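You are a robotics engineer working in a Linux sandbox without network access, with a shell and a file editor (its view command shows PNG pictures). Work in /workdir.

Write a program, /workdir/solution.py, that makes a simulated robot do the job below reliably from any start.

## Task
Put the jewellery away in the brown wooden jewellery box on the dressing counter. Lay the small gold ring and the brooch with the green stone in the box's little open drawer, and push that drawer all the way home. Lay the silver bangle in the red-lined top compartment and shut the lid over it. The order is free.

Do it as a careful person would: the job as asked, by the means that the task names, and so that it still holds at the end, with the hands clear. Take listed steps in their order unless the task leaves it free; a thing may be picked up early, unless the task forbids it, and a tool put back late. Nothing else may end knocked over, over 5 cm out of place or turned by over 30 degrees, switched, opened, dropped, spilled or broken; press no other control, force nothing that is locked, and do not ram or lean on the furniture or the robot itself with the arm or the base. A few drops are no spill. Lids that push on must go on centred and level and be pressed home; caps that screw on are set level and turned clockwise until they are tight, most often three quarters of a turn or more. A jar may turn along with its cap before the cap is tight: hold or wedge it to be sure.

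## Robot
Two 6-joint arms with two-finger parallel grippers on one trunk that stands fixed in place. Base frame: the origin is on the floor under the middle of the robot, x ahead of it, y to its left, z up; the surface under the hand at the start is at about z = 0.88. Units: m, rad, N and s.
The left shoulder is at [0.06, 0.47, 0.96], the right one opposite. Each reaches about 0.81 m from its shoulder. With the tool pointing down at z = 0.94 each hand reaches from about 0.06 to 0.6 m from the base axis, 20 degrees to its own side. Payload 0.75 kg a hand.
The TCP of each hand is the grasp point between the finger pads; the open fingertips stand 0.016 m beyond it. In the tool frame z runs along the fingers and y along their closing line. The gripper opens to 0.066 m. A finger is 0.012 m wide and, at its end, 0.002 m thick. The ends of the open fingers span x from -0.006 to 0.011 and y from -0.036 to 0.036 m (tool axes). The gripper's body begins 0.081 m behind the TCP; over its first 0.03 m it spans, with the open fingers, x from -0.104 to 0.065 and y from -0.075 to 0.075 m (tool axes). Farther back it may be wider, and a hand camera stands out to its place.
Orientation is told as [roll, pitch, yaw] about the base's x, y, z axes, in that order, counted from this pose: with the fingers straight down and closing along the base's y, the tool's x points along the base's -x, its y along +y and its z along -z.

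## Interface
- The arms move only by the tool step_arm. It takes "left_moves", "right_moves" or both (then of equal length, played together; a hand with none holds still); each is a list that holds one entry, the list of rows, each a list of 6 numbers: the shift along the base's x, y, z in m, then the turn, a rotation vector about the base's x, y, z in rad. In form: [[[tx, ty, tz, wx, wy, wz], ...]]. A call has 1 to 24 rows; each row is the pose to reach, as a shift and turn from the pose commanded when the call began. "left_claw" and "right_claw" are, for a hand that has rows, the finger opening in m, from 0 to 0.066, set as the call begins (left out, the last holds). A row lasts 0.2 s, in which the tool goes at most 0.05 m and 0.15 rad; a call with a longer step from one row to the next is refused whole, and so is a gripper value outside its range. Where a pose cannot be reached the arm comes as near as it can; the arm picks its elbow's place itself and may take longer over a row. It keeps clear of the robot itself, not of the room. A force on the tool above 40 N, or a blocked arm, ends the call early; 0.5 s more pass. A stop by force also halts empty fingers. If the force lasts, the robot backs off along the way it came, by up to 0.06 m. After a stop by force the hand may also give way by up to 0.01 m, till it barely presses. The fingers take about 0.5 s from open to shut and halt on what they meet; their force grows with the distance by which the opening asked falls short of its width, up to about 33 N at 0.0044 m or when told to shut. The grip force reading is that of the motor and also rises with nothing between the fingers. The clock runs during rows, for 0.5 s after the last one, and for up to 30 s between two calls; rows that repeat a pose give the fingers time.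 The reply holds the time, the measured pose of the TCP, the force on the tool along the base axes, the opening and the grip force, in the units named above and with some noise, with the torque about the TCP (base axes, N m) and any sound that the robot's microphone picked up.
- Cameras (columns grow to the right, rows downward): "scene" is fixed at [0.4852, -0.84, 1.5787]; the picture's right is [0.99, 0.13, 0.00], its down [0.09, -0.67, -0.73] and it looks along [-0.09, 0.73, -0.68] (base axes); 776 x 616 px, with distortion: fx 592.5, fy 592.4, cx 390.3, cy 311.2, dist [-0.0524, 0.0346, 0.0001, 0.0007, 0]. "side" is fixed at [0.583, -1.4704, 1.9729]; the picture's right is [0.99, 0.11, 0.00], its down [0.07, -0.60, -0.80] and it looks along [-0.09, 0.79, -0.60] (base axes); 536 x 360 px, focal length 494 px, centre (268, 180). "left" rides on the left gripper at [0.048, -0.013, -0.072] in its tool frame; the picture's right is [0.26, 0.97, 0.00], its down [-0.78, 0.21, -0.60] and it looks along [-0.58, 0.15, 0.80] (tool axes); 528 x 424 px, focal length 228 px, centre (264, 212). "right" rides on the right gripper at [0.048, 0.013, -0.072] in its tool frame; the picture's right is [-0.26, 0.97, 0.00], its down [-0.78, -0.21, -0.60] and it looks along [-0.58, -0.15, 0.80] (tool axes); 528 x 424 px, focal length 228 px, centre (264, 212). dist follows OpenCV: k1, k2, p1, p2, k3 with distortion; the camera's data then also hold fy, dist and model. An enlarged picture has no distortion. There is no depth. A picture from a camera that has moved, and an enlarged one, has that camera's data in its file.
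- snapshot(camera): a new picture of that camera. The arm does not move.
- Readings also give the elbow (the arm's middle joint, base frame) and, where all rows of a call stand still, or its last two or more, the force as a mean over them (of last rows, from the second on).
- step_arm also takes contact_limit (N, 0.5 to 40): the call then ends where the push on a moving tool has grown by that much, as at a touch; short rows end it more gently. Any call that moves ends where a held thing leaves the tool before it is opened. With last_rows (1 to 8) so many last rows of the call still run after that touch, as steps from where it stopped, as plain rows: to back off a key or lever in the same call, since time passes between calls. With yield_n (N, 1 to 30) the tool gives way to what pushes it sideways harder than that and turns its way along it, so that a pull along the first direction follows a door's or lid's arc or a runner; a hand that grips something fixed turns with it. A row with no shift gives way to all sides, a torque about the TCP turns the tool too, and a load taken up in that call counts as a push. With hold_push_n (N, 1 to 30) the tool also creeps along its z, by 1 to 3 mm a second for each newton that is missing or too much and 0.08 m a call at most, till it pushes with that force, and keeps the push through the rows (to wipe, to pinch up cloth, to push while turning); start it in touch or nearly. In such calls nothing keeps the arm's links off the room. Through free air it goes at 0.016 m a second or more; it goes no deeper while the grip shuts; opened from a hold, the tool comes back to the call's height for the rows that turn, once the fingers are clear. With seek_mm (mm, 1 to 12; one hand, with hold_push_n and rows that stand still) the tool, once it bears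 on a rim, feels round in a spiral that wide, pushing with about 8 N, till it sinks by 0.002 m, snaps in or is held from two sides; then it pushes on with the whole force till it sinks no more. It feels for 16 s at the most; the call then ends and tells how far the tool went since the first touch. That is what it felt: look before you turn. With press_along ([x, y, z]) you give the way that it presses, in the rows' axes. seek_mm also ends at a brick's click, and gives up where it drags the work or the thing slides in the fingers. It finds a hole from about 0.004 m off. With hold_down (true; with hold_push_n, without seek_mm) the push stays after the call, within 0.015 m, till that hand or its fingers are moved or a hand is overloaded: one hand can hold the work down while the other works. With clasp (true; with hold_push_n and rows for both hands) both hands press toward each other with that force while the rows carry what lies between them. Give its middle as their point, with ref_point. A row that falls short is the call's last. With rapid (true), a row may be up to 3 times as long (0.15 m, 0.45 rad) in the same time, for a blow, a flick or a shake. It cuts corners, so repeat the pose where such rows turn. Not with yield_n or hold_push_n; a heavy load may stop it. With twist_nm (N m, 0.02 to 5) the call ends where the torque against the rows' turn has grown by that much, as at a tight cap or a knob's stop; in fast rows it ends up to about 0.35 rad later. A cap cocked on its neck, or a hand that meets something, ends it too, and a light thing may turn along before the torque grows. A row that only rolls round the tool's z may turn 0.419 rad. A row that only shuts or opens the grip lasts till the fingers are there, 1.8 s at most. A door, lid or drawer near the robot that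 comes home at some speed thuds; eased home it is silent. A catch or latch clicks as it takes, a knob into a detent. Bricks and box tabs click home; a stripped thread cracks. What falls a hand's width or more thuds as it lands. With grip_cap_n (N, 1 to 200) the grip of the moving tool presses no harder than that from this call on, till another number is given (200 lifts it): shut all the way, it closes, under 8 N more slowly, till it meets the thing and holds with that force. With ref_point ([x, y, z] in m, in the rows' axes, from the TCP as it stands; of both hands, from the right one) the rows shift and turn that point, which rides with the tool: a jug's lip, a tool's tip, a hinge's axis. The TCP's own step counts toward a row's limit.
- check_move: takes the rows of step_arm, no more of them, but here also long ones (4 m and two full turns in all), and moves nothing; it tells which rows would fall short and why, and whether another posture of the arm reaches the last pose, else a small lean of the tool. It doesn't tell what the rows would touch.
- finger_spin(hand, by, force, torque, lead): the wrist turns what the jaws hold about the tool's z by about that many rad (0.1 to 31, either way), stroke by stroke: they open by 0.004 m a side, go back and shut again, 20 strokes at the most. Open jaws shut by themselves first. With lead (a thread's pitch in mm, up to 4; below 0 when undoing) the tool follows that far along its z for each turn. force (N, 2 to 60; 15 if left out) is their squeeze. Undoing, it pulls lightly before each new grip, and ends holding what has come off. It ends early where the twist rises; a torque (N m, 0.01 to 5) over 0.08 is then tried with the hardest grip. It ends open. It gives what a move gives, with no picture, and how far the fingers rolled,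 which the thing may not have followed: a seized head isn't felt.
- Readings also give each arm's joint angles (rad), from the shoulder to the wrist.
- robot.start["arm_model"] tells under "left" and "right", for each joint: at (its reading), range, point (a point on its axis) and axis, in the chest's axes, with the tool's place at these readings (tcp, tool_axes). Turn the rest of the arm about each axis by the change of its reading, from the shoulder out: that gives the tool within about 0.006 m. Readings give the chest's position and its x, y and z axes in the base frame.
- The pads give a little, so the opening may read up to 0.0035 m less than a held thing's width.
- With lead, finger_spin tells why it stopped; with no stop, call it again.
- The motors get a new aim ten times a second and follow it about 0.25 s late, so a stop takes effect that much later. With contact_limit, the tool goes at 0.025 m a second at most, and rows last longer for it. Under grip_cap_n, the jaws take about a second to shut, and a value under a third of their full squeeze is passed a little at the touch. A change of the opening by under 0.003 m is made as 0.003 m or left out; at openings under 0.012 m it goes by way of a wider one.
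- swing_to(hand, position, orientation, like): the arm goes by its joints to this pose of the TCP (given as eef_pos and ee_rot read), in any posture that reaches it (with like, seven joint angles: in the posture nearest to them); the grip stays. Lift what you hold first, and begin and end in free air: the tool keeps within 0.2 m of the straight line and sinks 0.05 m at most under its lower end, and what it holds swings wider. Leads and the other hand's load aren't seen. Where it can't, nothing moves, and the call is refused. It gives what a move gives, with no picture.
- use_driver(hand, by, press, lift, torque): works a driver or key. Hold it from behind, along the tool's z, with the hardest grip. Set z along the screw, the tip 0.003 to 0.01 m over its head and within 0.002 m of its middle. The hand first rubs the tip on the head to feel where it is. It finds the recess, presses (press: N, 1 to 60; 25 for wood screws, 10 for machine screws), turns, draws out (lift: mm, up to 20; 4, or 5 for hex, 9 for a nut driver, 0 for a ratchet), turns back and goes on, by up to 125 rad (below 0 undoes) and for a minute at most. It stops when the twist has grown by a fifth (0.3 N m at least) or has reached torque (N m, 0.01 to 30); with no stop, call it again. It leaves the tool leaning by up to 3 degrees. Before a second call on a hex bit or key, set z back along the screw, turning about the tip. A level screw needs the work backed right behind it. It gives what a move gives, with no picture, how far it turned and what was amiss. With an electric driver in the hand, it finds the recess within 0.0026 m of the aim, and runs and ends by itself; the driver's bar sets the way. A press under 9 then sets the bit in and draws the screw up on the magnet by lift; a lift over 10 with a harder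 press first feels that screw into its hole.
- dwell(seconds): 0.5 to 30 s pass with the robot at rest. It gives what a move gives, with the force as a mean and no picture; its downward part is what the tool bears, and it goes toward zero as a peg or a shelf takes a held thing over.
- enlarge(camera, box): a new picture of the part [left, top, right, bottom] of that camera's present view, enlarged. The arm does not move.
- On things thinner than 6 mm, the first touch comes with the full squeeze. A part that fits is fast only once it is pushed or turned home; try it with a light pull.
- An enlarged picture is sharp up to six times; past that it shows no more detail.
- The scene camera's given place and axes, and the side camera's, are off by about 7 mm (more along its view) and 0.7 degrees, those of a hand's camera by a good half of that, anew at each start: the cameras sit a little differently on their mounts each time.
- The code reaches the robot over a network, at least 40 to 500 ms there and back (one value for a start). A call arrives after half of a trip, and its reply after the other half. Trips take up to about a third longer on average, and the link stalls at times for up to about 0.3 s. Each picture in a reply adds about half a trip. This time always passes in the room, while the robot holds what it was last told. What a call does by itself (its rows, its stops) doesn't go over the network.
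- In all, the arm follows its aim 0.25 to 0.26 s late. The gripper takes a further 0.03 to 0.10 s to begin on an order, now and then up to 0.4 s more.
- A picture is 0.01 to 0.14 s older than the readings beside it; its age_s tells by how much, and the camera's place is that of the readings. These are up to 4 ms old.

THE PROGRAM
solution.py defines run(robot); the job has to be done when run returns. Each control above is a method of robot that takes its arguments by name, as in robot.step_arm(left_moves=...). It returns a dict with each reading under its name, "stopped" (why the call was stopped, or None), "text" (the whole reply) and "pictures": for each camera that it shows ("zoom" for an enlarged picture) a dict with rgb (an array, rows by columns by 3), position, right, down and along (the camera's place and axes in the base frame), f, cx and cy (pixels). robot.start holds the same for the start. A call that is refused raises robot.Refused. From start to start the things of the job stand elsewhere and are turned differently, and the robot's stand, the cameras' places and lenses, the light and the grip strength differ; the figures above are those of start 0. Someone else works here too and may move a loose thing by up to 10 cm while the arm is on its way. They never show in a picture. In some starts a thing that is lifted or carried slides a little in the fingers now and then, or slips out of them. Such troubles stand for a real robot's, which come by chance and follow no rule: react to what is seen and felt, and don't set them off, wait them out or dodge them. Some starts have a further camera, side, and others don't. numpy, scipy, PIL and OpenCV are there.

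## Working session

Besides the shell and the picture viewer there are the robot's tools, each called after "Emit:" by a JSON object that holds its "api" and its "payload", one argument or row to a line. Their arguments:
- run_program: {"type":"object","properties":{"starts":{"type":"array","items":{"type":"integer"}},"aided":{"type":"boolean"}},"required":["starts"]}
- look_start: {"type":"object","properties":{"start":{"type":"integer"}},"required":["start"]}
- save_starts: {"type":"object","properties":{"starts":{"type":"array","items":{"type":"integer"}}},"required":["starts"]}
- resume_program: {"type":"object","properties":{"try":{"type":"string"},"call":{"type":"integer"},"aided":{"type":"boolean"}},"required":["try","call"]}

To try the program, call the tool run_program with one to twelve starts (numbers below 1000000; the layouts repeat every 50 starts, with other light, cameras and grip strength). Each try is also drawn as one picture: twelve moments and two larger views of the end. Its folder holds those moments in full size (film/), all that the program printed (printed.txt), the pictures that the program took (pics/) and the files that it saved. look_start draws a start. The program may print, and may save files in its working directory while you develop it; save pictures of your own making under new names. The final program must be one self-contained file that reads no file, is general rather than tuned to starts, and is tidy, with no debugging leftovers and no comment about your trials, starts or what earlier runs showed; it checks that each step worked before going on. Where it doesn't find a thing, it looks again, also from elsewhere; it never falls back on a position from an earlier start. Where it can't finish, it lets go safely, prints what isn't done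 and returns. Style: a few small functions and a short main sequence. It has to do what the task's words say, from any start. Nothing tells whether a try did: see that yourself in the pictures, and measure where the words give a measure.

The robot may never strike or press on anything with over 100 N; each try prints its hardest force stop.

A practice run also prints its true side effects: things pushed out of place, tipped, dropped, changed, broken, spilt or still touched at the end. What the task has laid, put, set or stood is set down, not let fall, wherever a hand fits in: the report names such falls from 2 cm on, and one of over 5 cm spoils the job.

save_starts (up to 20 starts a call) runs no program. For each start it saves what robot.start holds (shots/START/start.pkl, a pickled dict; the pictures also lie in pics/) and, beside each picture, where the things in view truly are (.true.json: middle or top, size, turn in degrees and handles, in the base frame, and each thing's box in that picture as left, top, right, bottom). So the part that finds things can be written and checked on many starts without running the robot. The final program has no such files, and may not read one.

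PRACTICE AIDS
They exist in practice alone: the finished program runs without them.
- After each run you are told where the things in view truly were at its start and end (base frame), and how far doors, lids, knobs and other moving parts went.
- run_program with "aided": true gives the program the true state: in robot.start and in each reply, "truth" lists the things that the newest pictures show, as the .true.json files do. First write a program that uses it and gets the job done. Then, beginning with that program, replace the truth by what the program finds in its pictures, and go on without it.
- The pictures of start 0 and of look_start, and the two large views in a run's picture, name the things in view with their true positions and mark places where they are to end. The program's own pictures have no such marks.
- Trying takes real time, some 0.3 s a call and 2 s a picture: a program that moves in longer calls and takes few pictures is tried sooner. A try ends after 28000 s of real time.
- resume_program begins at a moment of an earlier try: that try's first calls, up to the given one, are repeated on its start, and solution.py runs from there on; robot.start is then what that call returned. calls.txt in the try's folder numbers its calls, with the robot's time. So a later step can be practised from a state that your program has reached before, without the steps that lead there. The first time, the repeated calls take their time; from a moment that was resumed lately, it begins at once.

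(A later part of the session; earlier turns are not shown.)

```bash
cd /workdir; cut -c1-200 runs/007_start0/trace.txt; echo; grep -n -A40 DRAWER runs/007_start14/trace.txt | cut -c1-180; wc -l sol.py
```

```text
  3   4.9     mv r 1 tip [ 186.5 -633.8 1132.7] e [-2.4 -1.3  4.3] F [ 6. -6. 10.] bend 1.59
  4   6.9     mv l 1 tip [ 189.   630.4 1131.5] e [ 0.  -2.1  3.1] F [ 6.  6. 10.] bend 1.60
  5   6.9   fit share 0.93
  5   6.9 box [401.5   9. ] yaw 224.0 drawer 58.9 lid 85.1 (array([396.,  30., 914.]), 'tilt', 0, '')
  5   6.9   spot ring [(1.0, [580.0, -414.0, 887.0]), (0.69, [558.0, -370.0, 887.0]), (0.4, [290.0, 18.0, 887.0])] [ 575. -395.  887.] tilt 0 
  5   6.9   spot brooch [(0.97, [558.0, -374.0, 887.0]), (0.08, [540.0, -217.0, 887.0]), (0.07, [322.0, -69.0, 887.0])] [ 552. -357.  887.] tilt 0 
  5   6.9   spot bangle [(0.67, [566.0, -478.0, 887.0]), (0.5, [756.0, -484.0, 887.0]), (0.48, [720.0, -488.0, 887.0])] [ 560. -460.  888.] tilt 0 
  5   6.9   cost look there 0.9
  6  15.4     mv r 4 tip [ 352.9  -56.5 1090.2] e [-2.9  3.1 -3.1] F [-14. -16. -11.] bend 0.83
  7  15.4   fit share 0.95
  7  15.4   see_box right dtip [  5.8 -24.7  -1.9] err [-0.7 -0.3  0.  -2.6  2.4 -0.6] [ 1.1 -8.8  0.4] drawer 59.8 lid 85.8
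  7  15.4   cost look there 0.4
  8  18.8     mv r 4 tip [ 571.2 -433.6  982.8] e [-1.3 -0.3 -2.7] F [-21.   0.  -5.] bend 0.79
  9  18.8   spot ring [(0.94, [569.0, -421.0, 885.0]), (0.55, [547.0, -378.0, 885.0]), (0.14, [545.0, -475.0, 885.0])] [ 575. -395.  887.] tilt 0 
  9  18.8   cost take the ring 0.9
  9  18.8 TAKE right ring [ 0.   0.  -4.5] yaw -75 roll 0 pitch -22
 10  24.4     mv r 4 tip [ 568.2 -420.3  920.5] e [-1.1  2.4  1.6] F [4. 1. 6.] bend 1.02
 11  24.4   spot ring [(0.99, [556.0, -427.0, 885.0]), (0.5, [543.0, -391.0, 885.0]), (0.13, [561.0, -464.0, 885.0])] [ 546. -403.  887.] tilt 0 
 12  25.5     mv r 1 tip [ 555.4 -427.7  895.8] e [-0.7  1.3 -8.1] F [21.  7. -0.] bend 1.13
 13  26.3     mv r 1 tip [ 556.2 -430.1  899.3] e [ 0.1 -1.1 -4.6] F [20.  5. -2.] bend 1.13
 14  27.1     mv r 1 tip [ 555.1 -430.3  901.1] e [-1.  -1.3 -2.8] F [16.  5. -4.] bend 1.13
 15  27.8     mv r 1 tip [ 555.7 -428.3  903.5] e [-0.4  0.7 -0.4] F [ 0.  0. -7.] bend 1.12
 16  29.0     grip 0.037000000000000005 -> 0.0371 0.0
 17  30.0     mv r 1 tip [ 558.1 -429.2  898.6] e [ 2.1 -0.2  5.7] F [4. 0. 6.] bend 1.14
 18  30.7     mv r 1 tip [ 557.  -427.9  894.5] e [0.9 1.1 1.6] F [-2. -0.  3.] bend 1.15
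 19  31.5     mv r 1 tip [ 557.1 -428.5  894. ] e [1.  0.5 4.1] F [-3.  1.  7.] bend 1.15
 19  31.5   feel off [ 0.   0.  10.1]
 20  32.3     mv r 1 tip [ 556.5 -429.3  896.8] e [ 0.5 -0.3  1.9] F [-19.  -6.  -1.] bend 1.14
 21  32.3   spot ring [(0.86, [541.0, -424.0, 895.0]), (0.13, [563.0, -454.0, 895.0])] [ 545. -404.  887.] tilt 0 
 22  33.4     mv r 1 tip [ 541.9 -425.3  894.4] e [ 0.9  0.8 -2.6] F [20.  6. -2.] bend 1.22
 23  34.2     mv r 1 tip [ 539.6 -425.4  895.3] e [-1.5  0.6 -1.7] F [21.  5. -1.] bend 1.23
 24  34.9     mv r 1 tip [ 541.2 -424.9  899.6] e [0.2 1.1 2.6] F [-4. -2. -8.] bend 1.21
 25  35.7     mv r 1 tip [ 540.8 -425.5  895. ] e [-0.2  0.6 -2. ] F [19.  7. -1.] bend 1.23
 26  36.5     mv r 1 tip [ 541.2 -426.5  896.7] e [ 0.2 -0.5  2.7] F [-16.  -5.  -3.] bend 1.22
 27  37.3     mv r 1 tip [ 542.2 -427.   897.8] e [ 1.2 -1.   3.8] F [-7. -2.  4.] bend 1.22
 28  37.3   spot ring [(0.83, [524.0, -420.0, 895.0])] [ 529. -401.  887.] tilt 0 
 29  38.3     mv r 1 tip [ 524.6 -424.1  894.7] e [-0.1 -1.9 -2.3] F [19.  4.  1.] bend 1.30
 30  39.1     mv r 1 tip [ 524.1 -422.3  894.9] e [-0.6 -0.2 -2.1] F [18.  4. -1.] bend 1.30
 31  40.0     mv r 1 tip [ 523.5 -421.7  896.3] e [-1.2  0.5 -0.7] F [ 6.  1. -5.] bend 1.30
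 32  40.7     mv r 1 tip [ 524.7 -420.5  894.2] e [0.  1.6 0.2] F [16.  5. -1.] bend 1.31
 33  41.5     mv r 1 tip [ 523.9 -421.1  895.7] e [-0.8  1.   1.7] F [-1. -0. -7.] bend 1.30
 34  41.5   spot ring [(0.79, [508.0, -416.0, 895.0])] [ 513. -397.  887.] tilt 0 
 35  42.6     mv r 1 tip [ 511.1 -418.5  895.5] e [ 2.2 -1.2 -1.4] F [19.  6. -2.] bend 1.36
 36  43.4     mv r 1 tip [ 509.2 -417.4  895.4] e [ 0.3 -0.1 -1.5] F [19.  5. -2.] bend 1.37
 37  44.1     mv r 1 tip [ 508.7 -417.3  897. ] e [-0.2 -0.  -0. ] F [19.  6. -2.] bend 1.37
 38  44.9     mv r 1 tip [ 508.6 -417.3  896.6] e [-0.3 -0.   2.6] F [6. 3. 7.] bend 1.37
 39  45.7     mv r 1 tip [ 508.5 -417.5  896.3] e [-0.4 -0.2  2.3] F [-2.  0.  5.] bend 1.37
 40  46.9     grip 0.0 -> 0.0 25.6
 41  48.0     mv r 1 tip [ 509.  -417.3  924.5] e [ 0.1  0.  -4.5] F [-1. -1. -8.] bend 1.31
 41  48.0 TROUBLE in check_hold the ring is not in the hand

139:100 140.7 DRAWER right -0.025 yaw -0 roll -15 pitch -45 yaw -0 roll -15 pitch -45
140-101 144.8     grip 0.0 -> 0.0 19.6
141-103 151.3     mv r 4 tip [233.2 -39.5 950. ] e [0.  2.6 5. ] F [  1. -11.  -0.] bend 1.33
142-104 151.3   fit share 0.61
143-104 151.3   see_box right dtip [-3.9  2.9 -2.4] err [ 0.   0.5 -0.9 -0.1  1.4  2.4] [-2.  11.9  1.3] drawer 58.3 lid 85.4
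144-105 153.0     mv r 1 tip [231.9 -42.5 921.9] e [-1.3 -0.5  1.9] F [0. 5. 6.] bend 1.37
145-106 154.0     mv r 1 tip [233.8 -42.3 900.3] e [ 0.6 -0.3  0.3] F [-1.  4.  5.] bend 1.39
146-107 156.9     mv r 7 tip [284.1 -12.1 896.8] e [-2.4 -0.3 -3.2] F [ -5. -20.   1.] bend 1.20
147-108 157.7     mv r 1 tip [284.7 -14.3 895.1] e [ 0.8 -1.1 -4.9] F [ 4. 18. -3.] bend 1.21
148-109 158.5     mv r 1 tip [285.1 -14.4 898. ] e [ 1.3 -1.1 -2. ] F [-1. -1. -6.] bend 1.20
149-110 159.4     mv r 1 tip [284.6  -9.9 898.5] e [-1.9  1.9 -1.5] F [-2.  3. -6.] bend 1.20
150-111 160.2     mv r 1 tip [284.5  -9.2 899. ] e [-4.6  1.1 -1. ] F [ -4. -19.  -1.] bend 1.20
151-112 161.1     mv r 1 tip [287.4  -7.5 901.4] e [-4.3  1.3  1.4] F [ -5. -21.   0.] bend 1.18
152-113 161.9     mv r 1 tip [290.5  -6.  901.9] e [-3.8  1.3  1.9] F [ -6. -21.  -0.] bend 1.17
153-114 162.7     mv r 1 tip [292.5  -3.1 901.4] e [-4.4  2.7  1.4] F [ -6. -21.   1.] bend 1.15
154-115 163.6     mv r 1 tip [294.7  -1.9 901.4] e [-4.8  2.5  1.4] F [ -6. -22.  -0.] bend 1.14
155-116 164.4     mv r 1 tip [296.9  -0.6 901.4] e [-5.2  2.3  1.4] F [ -6. -22.  -0.] bend 1.13
156-116 164.4 TROUBLE in feel the fingers met nothing
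157-117 165.8     mv r 2 tip [279.6 -13.1 932.2] e [-1.7  1.6 -2.8] F [ 1. -4. -9.] bend 1.17
1117 sol.py
```

```bash
cd /workdir; ls; wc -l src/*.py; cat build.sh; cat devsol.py; cat dev.py; cat tracer.py
```

```text
__pycache__
boxfit0.py
build.sh
dev.py
devsol.py
m.py
mont.py
o1.txt
o2.txt
pics
runs
shots
sol.py
solution.py
src
start0
summ.py
t1.py
t10.py
t11.py
t2.py
t3.py
t4.py
t5.py
t6.py
t7.py
t8.py
t9.py
tracer.py
v
vis0.py
xlib.py
   50 src/10_head.py
   94 src/20_pictures.py
  200 src/30_box.py
   89 src/40_pieces.py
  217 src/50_arm.py
   61 src/60_room.py
  127 src/70_plan.py
  179 src/80_steps.py
  100 src/90_main.py
 1117 total
cat src/[0-9]*.py > sol.py
import sys,shutil,importlib.util; sys.path.insert(0,'/workdir')
import dev,traceback
def load(path):
    sp=importlib.util.spec_from_file_location('sol',path);m=importlib.util.module_from_spec(sp);sys.modules['sol']=m;sp.loader.exec_module(m);return m
def run(robot):
    shutil.copy('/workdir/sol.py','sol_used.py');sol=load('sol_used.py');r=dev.Logged(robot)
    load_trace=importlib.util.spec_from_file_location('tr','/workdir/tracer.py');t=importlib.util.module_from_spec(load_trace);load_trace.loader.exec_module(t)
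    t.install(sol,r,open('trace.txt','w'))
    try: sol.run(r)
    except Exception: print(traceback.format_exc()[-900:])
"""development harness: logs every call so a run can be replayed offline"""
import pickle,zlib,time,numpy as np
class Logged:
    def __init__(s,robot):
        s._r=robot;s.start=robot.start;s.Refused=robot.Refused;s._f=open('calls.pkl','wb');s.n=0;s.last=robot.start;s.truth={}
        s._put('start',{},robot.start)
    def _put(s,name,kw,o):
        pickle.dump((name,kw,o),s._f);s._f.flush()
        if isinstance(o,dict):
            if 'clock' in o: s.last=o
            for t in o.get('truth') or []: s.truth[t['name']]=t
    def __getattr__(s,name):
        f=getattr(s._r,name)
        def call(**kw):
            try:o=f(**kw)
            except s.Refused as e:
                s._put(name,kw,str(e));raise
            s.n+=1;s._put(name,kw,o);return o
        return call
def calls(run):
    f=open(f'/workdir/runs/{run}/calls.pkl','rb');out=[]
    while True:
        try:out.append(pickle.load(f))
        except EOFError:return out
class End(BaseException):pass
class Replay:
    class Refused(Exception):pass
    def __init__(s,run):
        s.c=calls(run);s.start=s.c[0][2];s.n=0;s.last=s.start;s.truth={t['name']:t for t in s.start.get('truth') or []}
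    def __getattr__(s,name):
        def call(**kw):
            s.n+=1
            if s.n>=len(s.c) or s.c[s.n][0]!=name: raise End(f'{s.n} {name}')
            o=s.c[s.n][2]
            if isinstance(o,str): raise s.Refused(o)
            if 'clock' in o: s.last=o
            for t in o.get('truth') or []: s.truth[t['name']]=t
            return o
        return call
"""wraps sol's functions to write a trace (dev only)"""
import numpy as np,time,traceback
def install(sol,r,out):
    np.set_printoptions(precision=1,suppress=True,linewidth=220)
    mm=lambda v:(np.asarray(v)*1e3).round(1)
    def log(*a): print('%3d %5.1f'%(r.n,r.last['clock']),*a,file=out,flush=True)
    def wrap(o,name,after=None,before=None):
        if not hasattr(o,name): return
        f=getattr(o,name)
        def g(*a,**k):
            if before: before(*a,**k)
            try: v=f(*a,**k)
            except sol.Trouble as t:
                if not hasattr(t,'told'): log('TROUBLE in',name,t);t.told=1
                raise
            if after: after(v,*a,**k)
            return v
        setattr(o,name,g)
    def tr(name):
        t=r.truth.get(name);return '' if not t else (mm(t['centre']),'tilt',t.get('tilt'),t.get('now',''))
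    def ang(R):
        y,p,x=sol.Rotation.from_matrix(R@sol.DOWN).as_euler('ZXY',degrees=True);return 'yaw %.0f roll %.0f pitch %.0f'%(y,p,x)
    wrap(sol.Arm,'move',lambda v,a,path,*x,**k:log('    mv',a.name[0],len(path),'tip',mm(a.pose()[0]),'e',mm(a.pose()[0]-a.pose(path[-1])[0]),'F',np.round(r.last[a.name+'_contact_force']),'bend %.2f'%a.q[2]))
    wrap(sol.Arm,'grip',lambda v,a,w:log('    grip',w,'->',a.opening,r.last[a.name+'_finger_force']))
    st={}
    wrap(sol.Arm,'see_box',lambda v,a,*x,**k:log('  see_box',a.name,'dtip',mm(a.pose()[0]-st['p']),'err',np.degrees(a.error[:6]),mm(a.error[6:]),'drawer %.1f lid %.1f'%(v.drawer*1e3,np.degrees(v.lid))),lambda a,*x,**k:st.update(p=a.pose()[0]))
    wrap(sol,'fit_outline',lambda v,*a,**k:log('  fit share %.2f'%v[2]))
    wrap(sol,'fit_box',lambda v,*a,**k:log('box',mm([v[0].x,v[0].y]),'yaw %.1f'%np.degrees(v[0].yaw),'drawer %.1f lid %.1f'%(v[0].drawer*1e3,np.degrees(v[0].lid)),tr('jewellery box')))
    wrap(sol,'spot_piece',lambda v,view,kind,*a,**k:log('  spot',kind.name,[(round(s,2),mm(p).round().tolist()) for s,p in v[:3]],*tr(kind.name)))
    wrap(sol,'feel',lambda v,a,p,*x,**k:log('  feel off',mm(v-p)))
    wrap(sol,'cheapest',lambda v,c,what:log('  cost',what,'%.1f'%c.min()))
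    wrap(sol,'take',lambda v,a,*x:log('took',mm(a.load.middle),a.opening,*tr(a.load.kind.name)),lambda a,room,kind,place,middle,R:log('TAKE',a.name,kind.name,mm(middle),ang(R)))
    wrap(sol,'choose_laying',lambda v,a,room,*x:log('LAY',a.name,mm(v[0]),'local',mm(room.box.local(v[0])),ang(v[1]),'askew %.0f'%np.degrees(v[2])))
    wrap(sol,'push_drawer',lambda *a:log('drawer',*tr('jewellery box drawer')),lambda a,room,across,f,l:log('DRAWER',a.name,across,ang(f),ang(l)))
    wrap(sol,'push_lid',lambda *a:log('lid',*tr('jewellery box lid')),lambda a,room,across,R:log('LID',a.name,across,ang(R)))
    for n in('find_path','lay_in_box','set_on_counter','check_hold'): wrap(sol,n)
    for n in('survey','stow','shut'): wrap(sol.Job,n)
```

```bash
cd /workdir; cat src/10_head.py src/20_pictures.py src/30_box.py
```

```text
"""Put the jewellery away: ring and brooch into the drawer, bangle into the top, both shut.

The fixed camera finds the box, the pieces and the clutter. Each hand then learns where it truly is
by fitting a model of the box to its own camera's pictures. Hand poses and paths are chosen by a
search for reach and clearance. A piece goes to the left hand by way of the counter where the right
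one cannot reach into the box.

Poses are (p, R): the point between the fingertips and the tool's axes. The box's own frame has its
origin on the counter under its middle, x toward its front and z up.
"""
from copy import copy
from dataclasses import dataclass, replace

import cv2
import numpy as np
from scipy import ndimage
from scipy.spatial.transform import Rotation

COUNTER = 0.88
UP = np.array([0.0, 0.0, 1.0])


class Trouble(Exception):
    """A step did not work; the main sequence looks afresh and tries again."""


def turn(vector):
    """Rotation matrices of rotation vectors."""
    vector = np.asarray(vector, float)
    return Rotation.from_rotvec(vector.reshape(-1, 3)).as_matrix().reshape(vector.shape + (3,))


def about(axis, angle):
    """Rotation matrices about the x (0), y (1) or z (2) axis."""
    return turn(np.multiply.outer(angle, np.eye(3)[axis]))


def norm(vector):
    return np.linalg.norm(vector, axis=-1)


def grid(*axes):
    """All combinations of the values, one to a row."""
    return np.stack(np.meshgrid(*axes, indexing="ij"), -1).reshape(-1, len(axes))


def circle(count):
    """Level unit vectors all round."""
    return about(2, np.arange(count) * 2 * np.pi / count)[:, :, 0]


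# ---------------------------------------------------------------- pictures

@dataclass
class View:
    """A picture with its pinhole camera. Its layers are log brightness, log red/green, log green/blue."""
    layers: np.ndarray
    p: np.ndarray
    R: np.ndarray
    f: float
    centre: np.ndarray
    clear: np.ndarray

    def project(self, points):
        local = (points - self.p) @ self.R
        return self.centre + self.f * local[..., :2] / np.maximum(local[..., 2:], 1e-3)

    def rays(self, pixels):
        flat = (pixels - self.centre) / self.f
        return np.concatenate([flat, np.ones_like(flat[..., :1])], -1) @ self.R.T

    def sample(self, image, pixels, outside=0.0):
        """Values of an image at an array of pixels (rows, columns, 2)."""
        at = np.clip(pixels - 0.5, -9, 9999).astype(np.float32)
        return cv2.remap(image, at, None, cv2.INTER_LINEAR, borderValue=outside)

    def from_above(self, low, size, step):
        """The level plane through the corner low, indexed [x, y]: its layers and where it is seen."""
        cells = np.stack(np.meshgrid(*[np.arange(0, s, step) for s in size], [0.0], indexing="ij"), -1)
        pixels = self.project(low + cells[:, :, 0])
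        shrink = self.f * step / norm(low + [size[0] / 2, size[1] / 2, 0] - self.p)
        layers = cv2.GaussianBlur(self.layers, (0, 0), max(0.35 * shrink, 0.3))
        return self.sample(layers, pixels), self.sample(self.clear, pixels) > 0.99


def whiteness(rgb):
    """The colour cast of a picture, from its bright parts that are not burnt out."""
    pixels = rgb[::3, ::3].reshape(-1, 3).astype(np.float32)
    pixels = pixels[(pixels.min(1) > 0.7 * pixels.max(1)) & (pixels.min(1) > 110) & (pixels.max(1) < 250)]
    return np.median(pixels / pixels.mean(1, keepdims=True), 0) if len(pixels) > 100 else np.ones(3, np.float32)


def make_view(picture, white=None):
    rgb, f, cx, cy = (picture[key] for key in ("rgb", "f", "cx", "cy"))
    if picture.get("dist") is not None:
        given, wanted = (np.array([[f, 0, cx - 0.5], [0, fy, cy - 0.5], [0, 0, 1]]) for fy in (picture["fy"], f))
        rgb = cv2.undistort(rgb, given, np.array(picture["dist"]), None, wanted)
    white = whiteness(rgb) if white is None else white
    colour = cv2.GaussianBlur(rgb.astype(np.float32), (0, 0), 0.6) / white + 8
    logs = np.log(colour)
    layers = np.dstack([np.log(colour.mean(2)), logs[..., 0] - logs[..., 1], logs[..., 1] - logs[..., 2]])
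    axes = Rotation.from_matrix(np.array([picture[key] for key in ("right", "down", "along")]).T).as_matrix()
    return View(layers, np.array(picture["position"], float), axes, f, np.array([cx, cy]),
                np.ones(rgb.shape[:2], np.float32))


def ramp(value, low, high):
    """0 at low, 1 at high."""
    return np.clip((value - low) / (high - low), 0, 1)


def strongest_steps(strength, offsets, reach):
    """For each row of edge strengths along a line: the place and height of its best peak near the middle."""
    rows = np.arange(len(strength))
    peak = np.clip((strength * np.exp(-0.5 * (offsets / reach) ** 2)).argmax(1), 1, len(offsets) - 2)
    before, top, after = (strength[rows, peak + k] for k in (-1, 0, 1))
    part = np.clip(0.5 * (before - after) / np.minimum(before - 2 * top + after, -1e-9), -0.5, 0.5)
    return offsets[peak] + part * (offsets[1] - offsets[0]), top


def refine(state, spread, aim, find_edges, reaches):
    """Adjust a state so that model points fall on the edges found for them, as a Kalman update.

    aim(state, points) gives their pixels; find_edges(state, reach) gives the points, the edges' pixels
    and normals, and how many were looked for. Returns the state, its spread and the share that fit.
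    """
    prior, firmness, count = state, np.linalg.inv(spread), len(state)
    for reach in reaches:
        points, pixels, normals, sought = find_edges(state, reach)
        if len(points) < 15:
            return prior, spread, 0.0
        noise = max(reach / 4, 0.8)
        for _ in range(3):
            miss = ((pixels - aim(state, points)) * normals).sum(1)
            slopes = np.array([(aim(state + 1e-5 * e, points) - aim(state, points)) for e in np.eye(count)])
            slopes = (slopes * normals).sum(2).T / 1e-5
            change = np.zeros(count)
            for width in (4, 2, 1, 1, 1):
                weights = 1 / (1 + ((miss - slopes @ change) / (width * noise)) ** 2) ** 2 / (4 * noise) ** 2
                total = firmness + slopes.T @ (slopes * weights[:, None])
                change = np.linalg.solve(total, slopes.T @ (weights * miss) + firmness @ (prior - state))
            state = state + change
    return state, np.linalg.inv(total), (np.abs(miss - slopes @ change) < 1.5).sum() / sought


# ---------------------------------------------------------------- the box

WOOD, LINING, BRASS = 1, 2, 3
HINGE = np.array([-0.048, 0.0, 0.069])
TOP_FLOOR, DRAWER_FLOOR, FRONT = 0.039, 0.011, 0.0485
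DRAWER_OUT, LID_UP = 0.06, np.radians(85)
NARROWING = (20, 14, 9, 6, 4, 3)


@dataclass
class Box:
    x: float
    y: float
    yaw: float
    drawer: float = DRAWER_OUT
    lid: float = LID_UP

    @property
    def axes(self):
        return about(2, self.yaw)

    def world(self, local):
        return np.asarray(local) @ self.axes.T + [self.x, self.y, COUNTER]

    def local(self, points):
        return (points - np.array([self.x, self.y, COUNTER])) @ self.axes

    def parts(self):
        """Blocks as (middle, half size, axes, material, what moves it: 0 nothing, 1 drawer, 2 lid)."""
        def block(xs, ys, zs, material=WOOD, mover=0, axes=np.eye(3), origin=0):
            low, high = np.array([xs, ys, zs]).T
            return self.world(origin + axes @ (low + high) / 2), (high - low) / 2, self.axes @ axes, material, mover

        deep, wide, face, tray = (-0.048, 0.048), (-0.08, 0.08), FRONT + self.drawer, (-0.072, 0.072)
        return [block((-0.042, 0.042), (-0.074, 0.074), (0.03, TOP_FLOOR), LINING),
                block((0, face), tray, (0.007, DRAWER_FLOOR), WOOD, 1),
                block(deep, wide, (0, 0.03)),
                block((-0.048, -0.042), wide, (0, 0.068)),
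                block((0.042, 0.048), wide, (0.03, 0.068)),
                block(deep, (-0.08, -0.074), (0, 0.068)),
                block(deep, (0.074, 0.08), (0, 0.068)),
                block((face - 0.004, face), tray, (0.007, 0.032), WOOD, 1),
                block((0, face), (-0.072, -0.068), (0.007, 0.032), WOOD, 1),
                block((0, face), (0.068, 0.072), (0.007, 0.032), WOOD, 1),
                block((face, face + 0.015), (-0.004, 0.004), (0.016, 0.024), BRASS, 1),
                block((0.0025, 0.1015), (-0.0795, 0.0795), (0.0005, 0.0085), WOOD, 2, about(1, -self.lid), HINGE)]

    def cast(self, origin, rays):
        """Depth and material (0 for none) of what each ray meets first."""
        depth, materials = np.full(len(rays), np.inf), np.zeros(len(rays), int)
        for middle, half, axes, material, _ in self.parts():
            start, pace = (origin - middle) @ axes, 1 / (rays @ axes + 1e-12)
            a, b = (-half - start) * pace, (half - start) * pace
            enter, leave = np.minimum(a, b).max(1), np.maximum(a, b).min(1)
            hit = (enter < leave) & (enter > 0) & (enter < depth)
            depth[hit], materials[hit] = enter[hit], material
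        return depth, materials

    def distance(self, points):
        """Signed distance of points from the box, its two floors left out."""
        flat, best = points.reshape(-1, 3), np.full(points.size // 3, np.inf)
        near = norm(flat - self.world([0.02, 0, 0.06])) < 0.25
        close = flat[near].astype(np.float32)
        for middle, half, axes, _, _ in self.parts()[2:]:
            x, y, z = (np.abs((close - np.float32(middle)) @ np.float32(axes)) - np.float32(half)).T
            outside = np.sqrt(np.maximum(x, 0) ** 2 + np.maximum(y, 0) ** 2 + np.maximum(z, 0) ** 2)
            best[near] = np.minimum(best[near], outside + np.minimum(np.maximum(np.maximum(x, y), z), 0))
        return np.minimum(best, 0.1).reshape(points.shape[:-1])

    def outline(self, view):
        """Points where wood borders on something else in a view: the points, outward normals, parts."""
        points, ways, owners = [], [], []
        for number, (middle, half, axes, _, _) in enumerate(self.parts()):
            for k in np.flatnonzero(half > 0.008):
                ends = [[-h, h] for h in half]
                ends[k] = np.linspace(-half[k], half[k], int(half[k] / 0.0015))[1:-1]
                points.append(middle + grid(*ends) @ axes.T)
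                ways.append(np.tile(axes[:, k], (len(points[-1]), 1)))
                owners.append(np.full(len(points[-1]), number))
        points, ways, owners = (np.concatenate(a) for a in (points, ways, owners))
        pixels, depth = view.project(points), (points - view.p) @ view.R[:, 2]
        normals = (view.project(points + 1e-4 * ways) - pixels)[:, ::-1] * [1, -1]
        normals /= norm(normals)[:, None] + 1e-12
        (near_a, a), (near_b, b) = (self.cast(view.p, view.rays(pixels + s * normals)) for s in (0.03, -0.03))
        keep = ((a == WOOD) != (b == WOOD)) & (a != BRASS) & (b != BRASS)
        keep &= np.abs(np.minimum(near_a, near_b) - depth) < 0.001
        return points[keep], (normals * np.where(a == WOOD, -1, 1)[:, None])[keep], owners[keep]


def wood_and_lining(view):
    _, red, yellow = np.moveaxis(view.layers, 2, 0)
    lining = ramp(red - 1.5 * yellow, 0.2, 0.45) * ramp(view.layers[..., 0], 4.9, 4.7)
    return ramp(yellow, 0.08, 0.3) * ramp(red, 0.05, 0.18) * (1 - lining), lining


def box_edges(view, box, wood, reach):
    """Search across the box's outline for the wood's edge: points, their parts, pixels, normals, number sought."""
    points, normals, owners = box.outline(view)
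    if not len(points):
        return points, owners, normals, normals, 1
    offsets = np.arange(-reach - 2, reach + 2.1, 0.5)
    pixels = view.project(points)
    lines = pixels[:, None] + offsets[:, None] * normals[:, None]
    clear = view.sample(view.clear, lines) > 0.99
    strength = -ndimage.gaussian_filter1d(view.sample(wood, lines), 2, order=1, axis=1)
    if reach < 7:
        slope = ndimage.gaussian_filter1d(view.sample(np.exp(view.layers[..., 0]), lines), 1.5, order=1, axis=1)
        strength = np.where(ndimage.maximum_filter1d(strength, 5, axis=1) > 0.02, strength + np.abs(slope) / 60, 0)
    shift, height = strongest_steps(strength * clear, offsets, reach)
    sought = clear[:, len(offsets) // 2]
    good = sought & (height > 0.035)
    return points[good], owners[good], (pixels + shift[:, None] * normals)[good], normals[good], max(sought.sum(), 1)


def match_box(view, box, wood, lining, reach):
    """Slide the box's picture over a view by up to reach pixels: the best score and that shift."""
    corners = view.project(np.array([m + (grid(*[[-1, 1]] * 3) * h) @ a.T for m, h, a, _, _ in box.parts()]))
    limit = np.array(wood.shape[::-1])
    low, high = np.clip(corners.min((0, 1)), -20, limit), np.clip(corners.max((0, 1)), 0, limit + 20)
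    step = max((high - low).max() / 45, 1.0)
    count = int(reach / step) + 1
    xs, ys = (np.arange(low[k] - (count + 4) * step, high[k] + (count + 4) * step, step) for k in (0, 1))
    pixels = np.dstack(np.meshgrid(xs, ys))
    inner = pixels[count:-count, count:-count]
    material = box.cast(view.p, view.rays(inner.reshape(-1, 2)))[1].reshape(inner.shape[:2])
    rim = ndimage.binary_dilation(material > 0, iterations=3) & (material == 0)
    score = 0
    for image, kind in ((wood, WOOD), (lining, LINING)):
        seen = view.sample(cv2.GaussianBlur((image - 0.3) * view.clear, (0, 0), step / 2), pixels)
        pattern = np.where(material == kind, 1.0, np.where((material > 0) | rim, -0.5, 0.0))
        score = score + cv2.matchTemplate(seen, pattern.astype(np.float32), cv2.TM_CCORR)
    row, column = np.unravel_index(score.argmax(), score.shape)
    return score.max() / max((material > 0).sum(), 1), (np.array([column, row]) - count) * step


def slide(view, box, shift):
    """The box moved over the counter so that its picture shifts by so many pixels."""
    middle = box.world([0, 0, 0.05])
    ray = view.rays(view.project(middle) + shift)
    x, y, _ = view.p + ray * (middle[2] - view.p[2]) / ray[2]
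    return replace(box, x=x, y=y)


def search_box(view, like):
    """The rough pose of the box anywhere in a view, its drawer and lid standing as in like."""
    wood, lining = wood_and_lining(view)
    low, step = np.array([0.12, -0.6, COUNTER + 0.05]), 0.005
    above = replace(view, layers=np.dstack([wood, lining, wood]).astype(np.float32)).from_above(low, (0.5, 1.2), step)[0]
    heat = cv2.GaussianBlur(above[..., 0] + 3 * above[..., 1], (0, 0), 8)
    peaks = np.argwhere((heat == ndimage.maximum_filter(heat, 21)) & (heat > 0.5 * heat.max()))
    best = (-1, like)
    for cell in sorted(peaks, key=lambda c: -heat[tuple(c)])[:3]:
        x, y = low[:2] + cell * step
        for yaw in np.arange(0, 2 * np.pi, np.pi / 15):
            box = replace(like, x=x, y=y, yaw=yaw)
            score, shift = match_box(view, box, wood, lining, 0.07 * view.f / norm(box.world(0 * UP) - view.p))
            if score > best[0]:
                best = (score, slide(view, box, shift))
    return best[1]


def fit_outline(unpack, state, spread, reaches):
    """Fit a state, of which unpack makes a box and a view, to the box's outline in that view.

    The longest reaches slide the box's whole picture. Returns what refine does.
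    """
    wood, lining = wood_and_lining(unpack(state)[1])

    def find_edges(state, reach):
        box, view = unpack(state)
        if reach > 30:
            points, _, owners = box.outline(view)
            pixels = view.project(points) + match_box(view, box, wood, lining, reach)[1]
            edges = pixels, np.eye(2)[np.arange(len(points)) % 2], len(points)
        else:
            points, owners, *edges = box_edges(view, box, wood, reach)
        middles, _, axes, _, _ = map(np.array, zip(*box.parts()))
        return np.c_[np.einsum("ni,nij->nj", points - middles[owners], axes[owners]), owners], *edges

    def aim(state, points):
        box, view = unpack(state)
        middles, _, axes, _, _ = map(np.array, zip(*box.parts()))
        owners = points[:, 3].astype(int)
        return view.project(middles[owners] + np.einsum("nij,nj->ni", axes[owners], points[:, :3]))

    return refine(state, spread, aim, find_edges, reaches)


def fit_box(view, box):
    """Fit the box to a fixed camera's view, which may be a little off itself. Also gives the share that fits."""
    anchor = box.world([0, 0, 0.05])

    def unpack(state):
        swing = turn(state[5:8])
        return Box(*state[:5]), replace(view, R=swing @ view.R, p=anchor + (1 + state[8]) * swing @ (view.p - anchor))

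    spread = np.diag(np.array([0.02, 0.02, 0.2, 0.002, 0.02, 0.008, 0.008, 1e-4, 0.008]) ** 2)
    state, _, share = fit_outline(unpack, np.r_[box.x, box.y, box.yaw, box.drawer, box.lid, 0, 0, 0, 0], spread, NARROWING)
    return Box(*state[:5]), share
```

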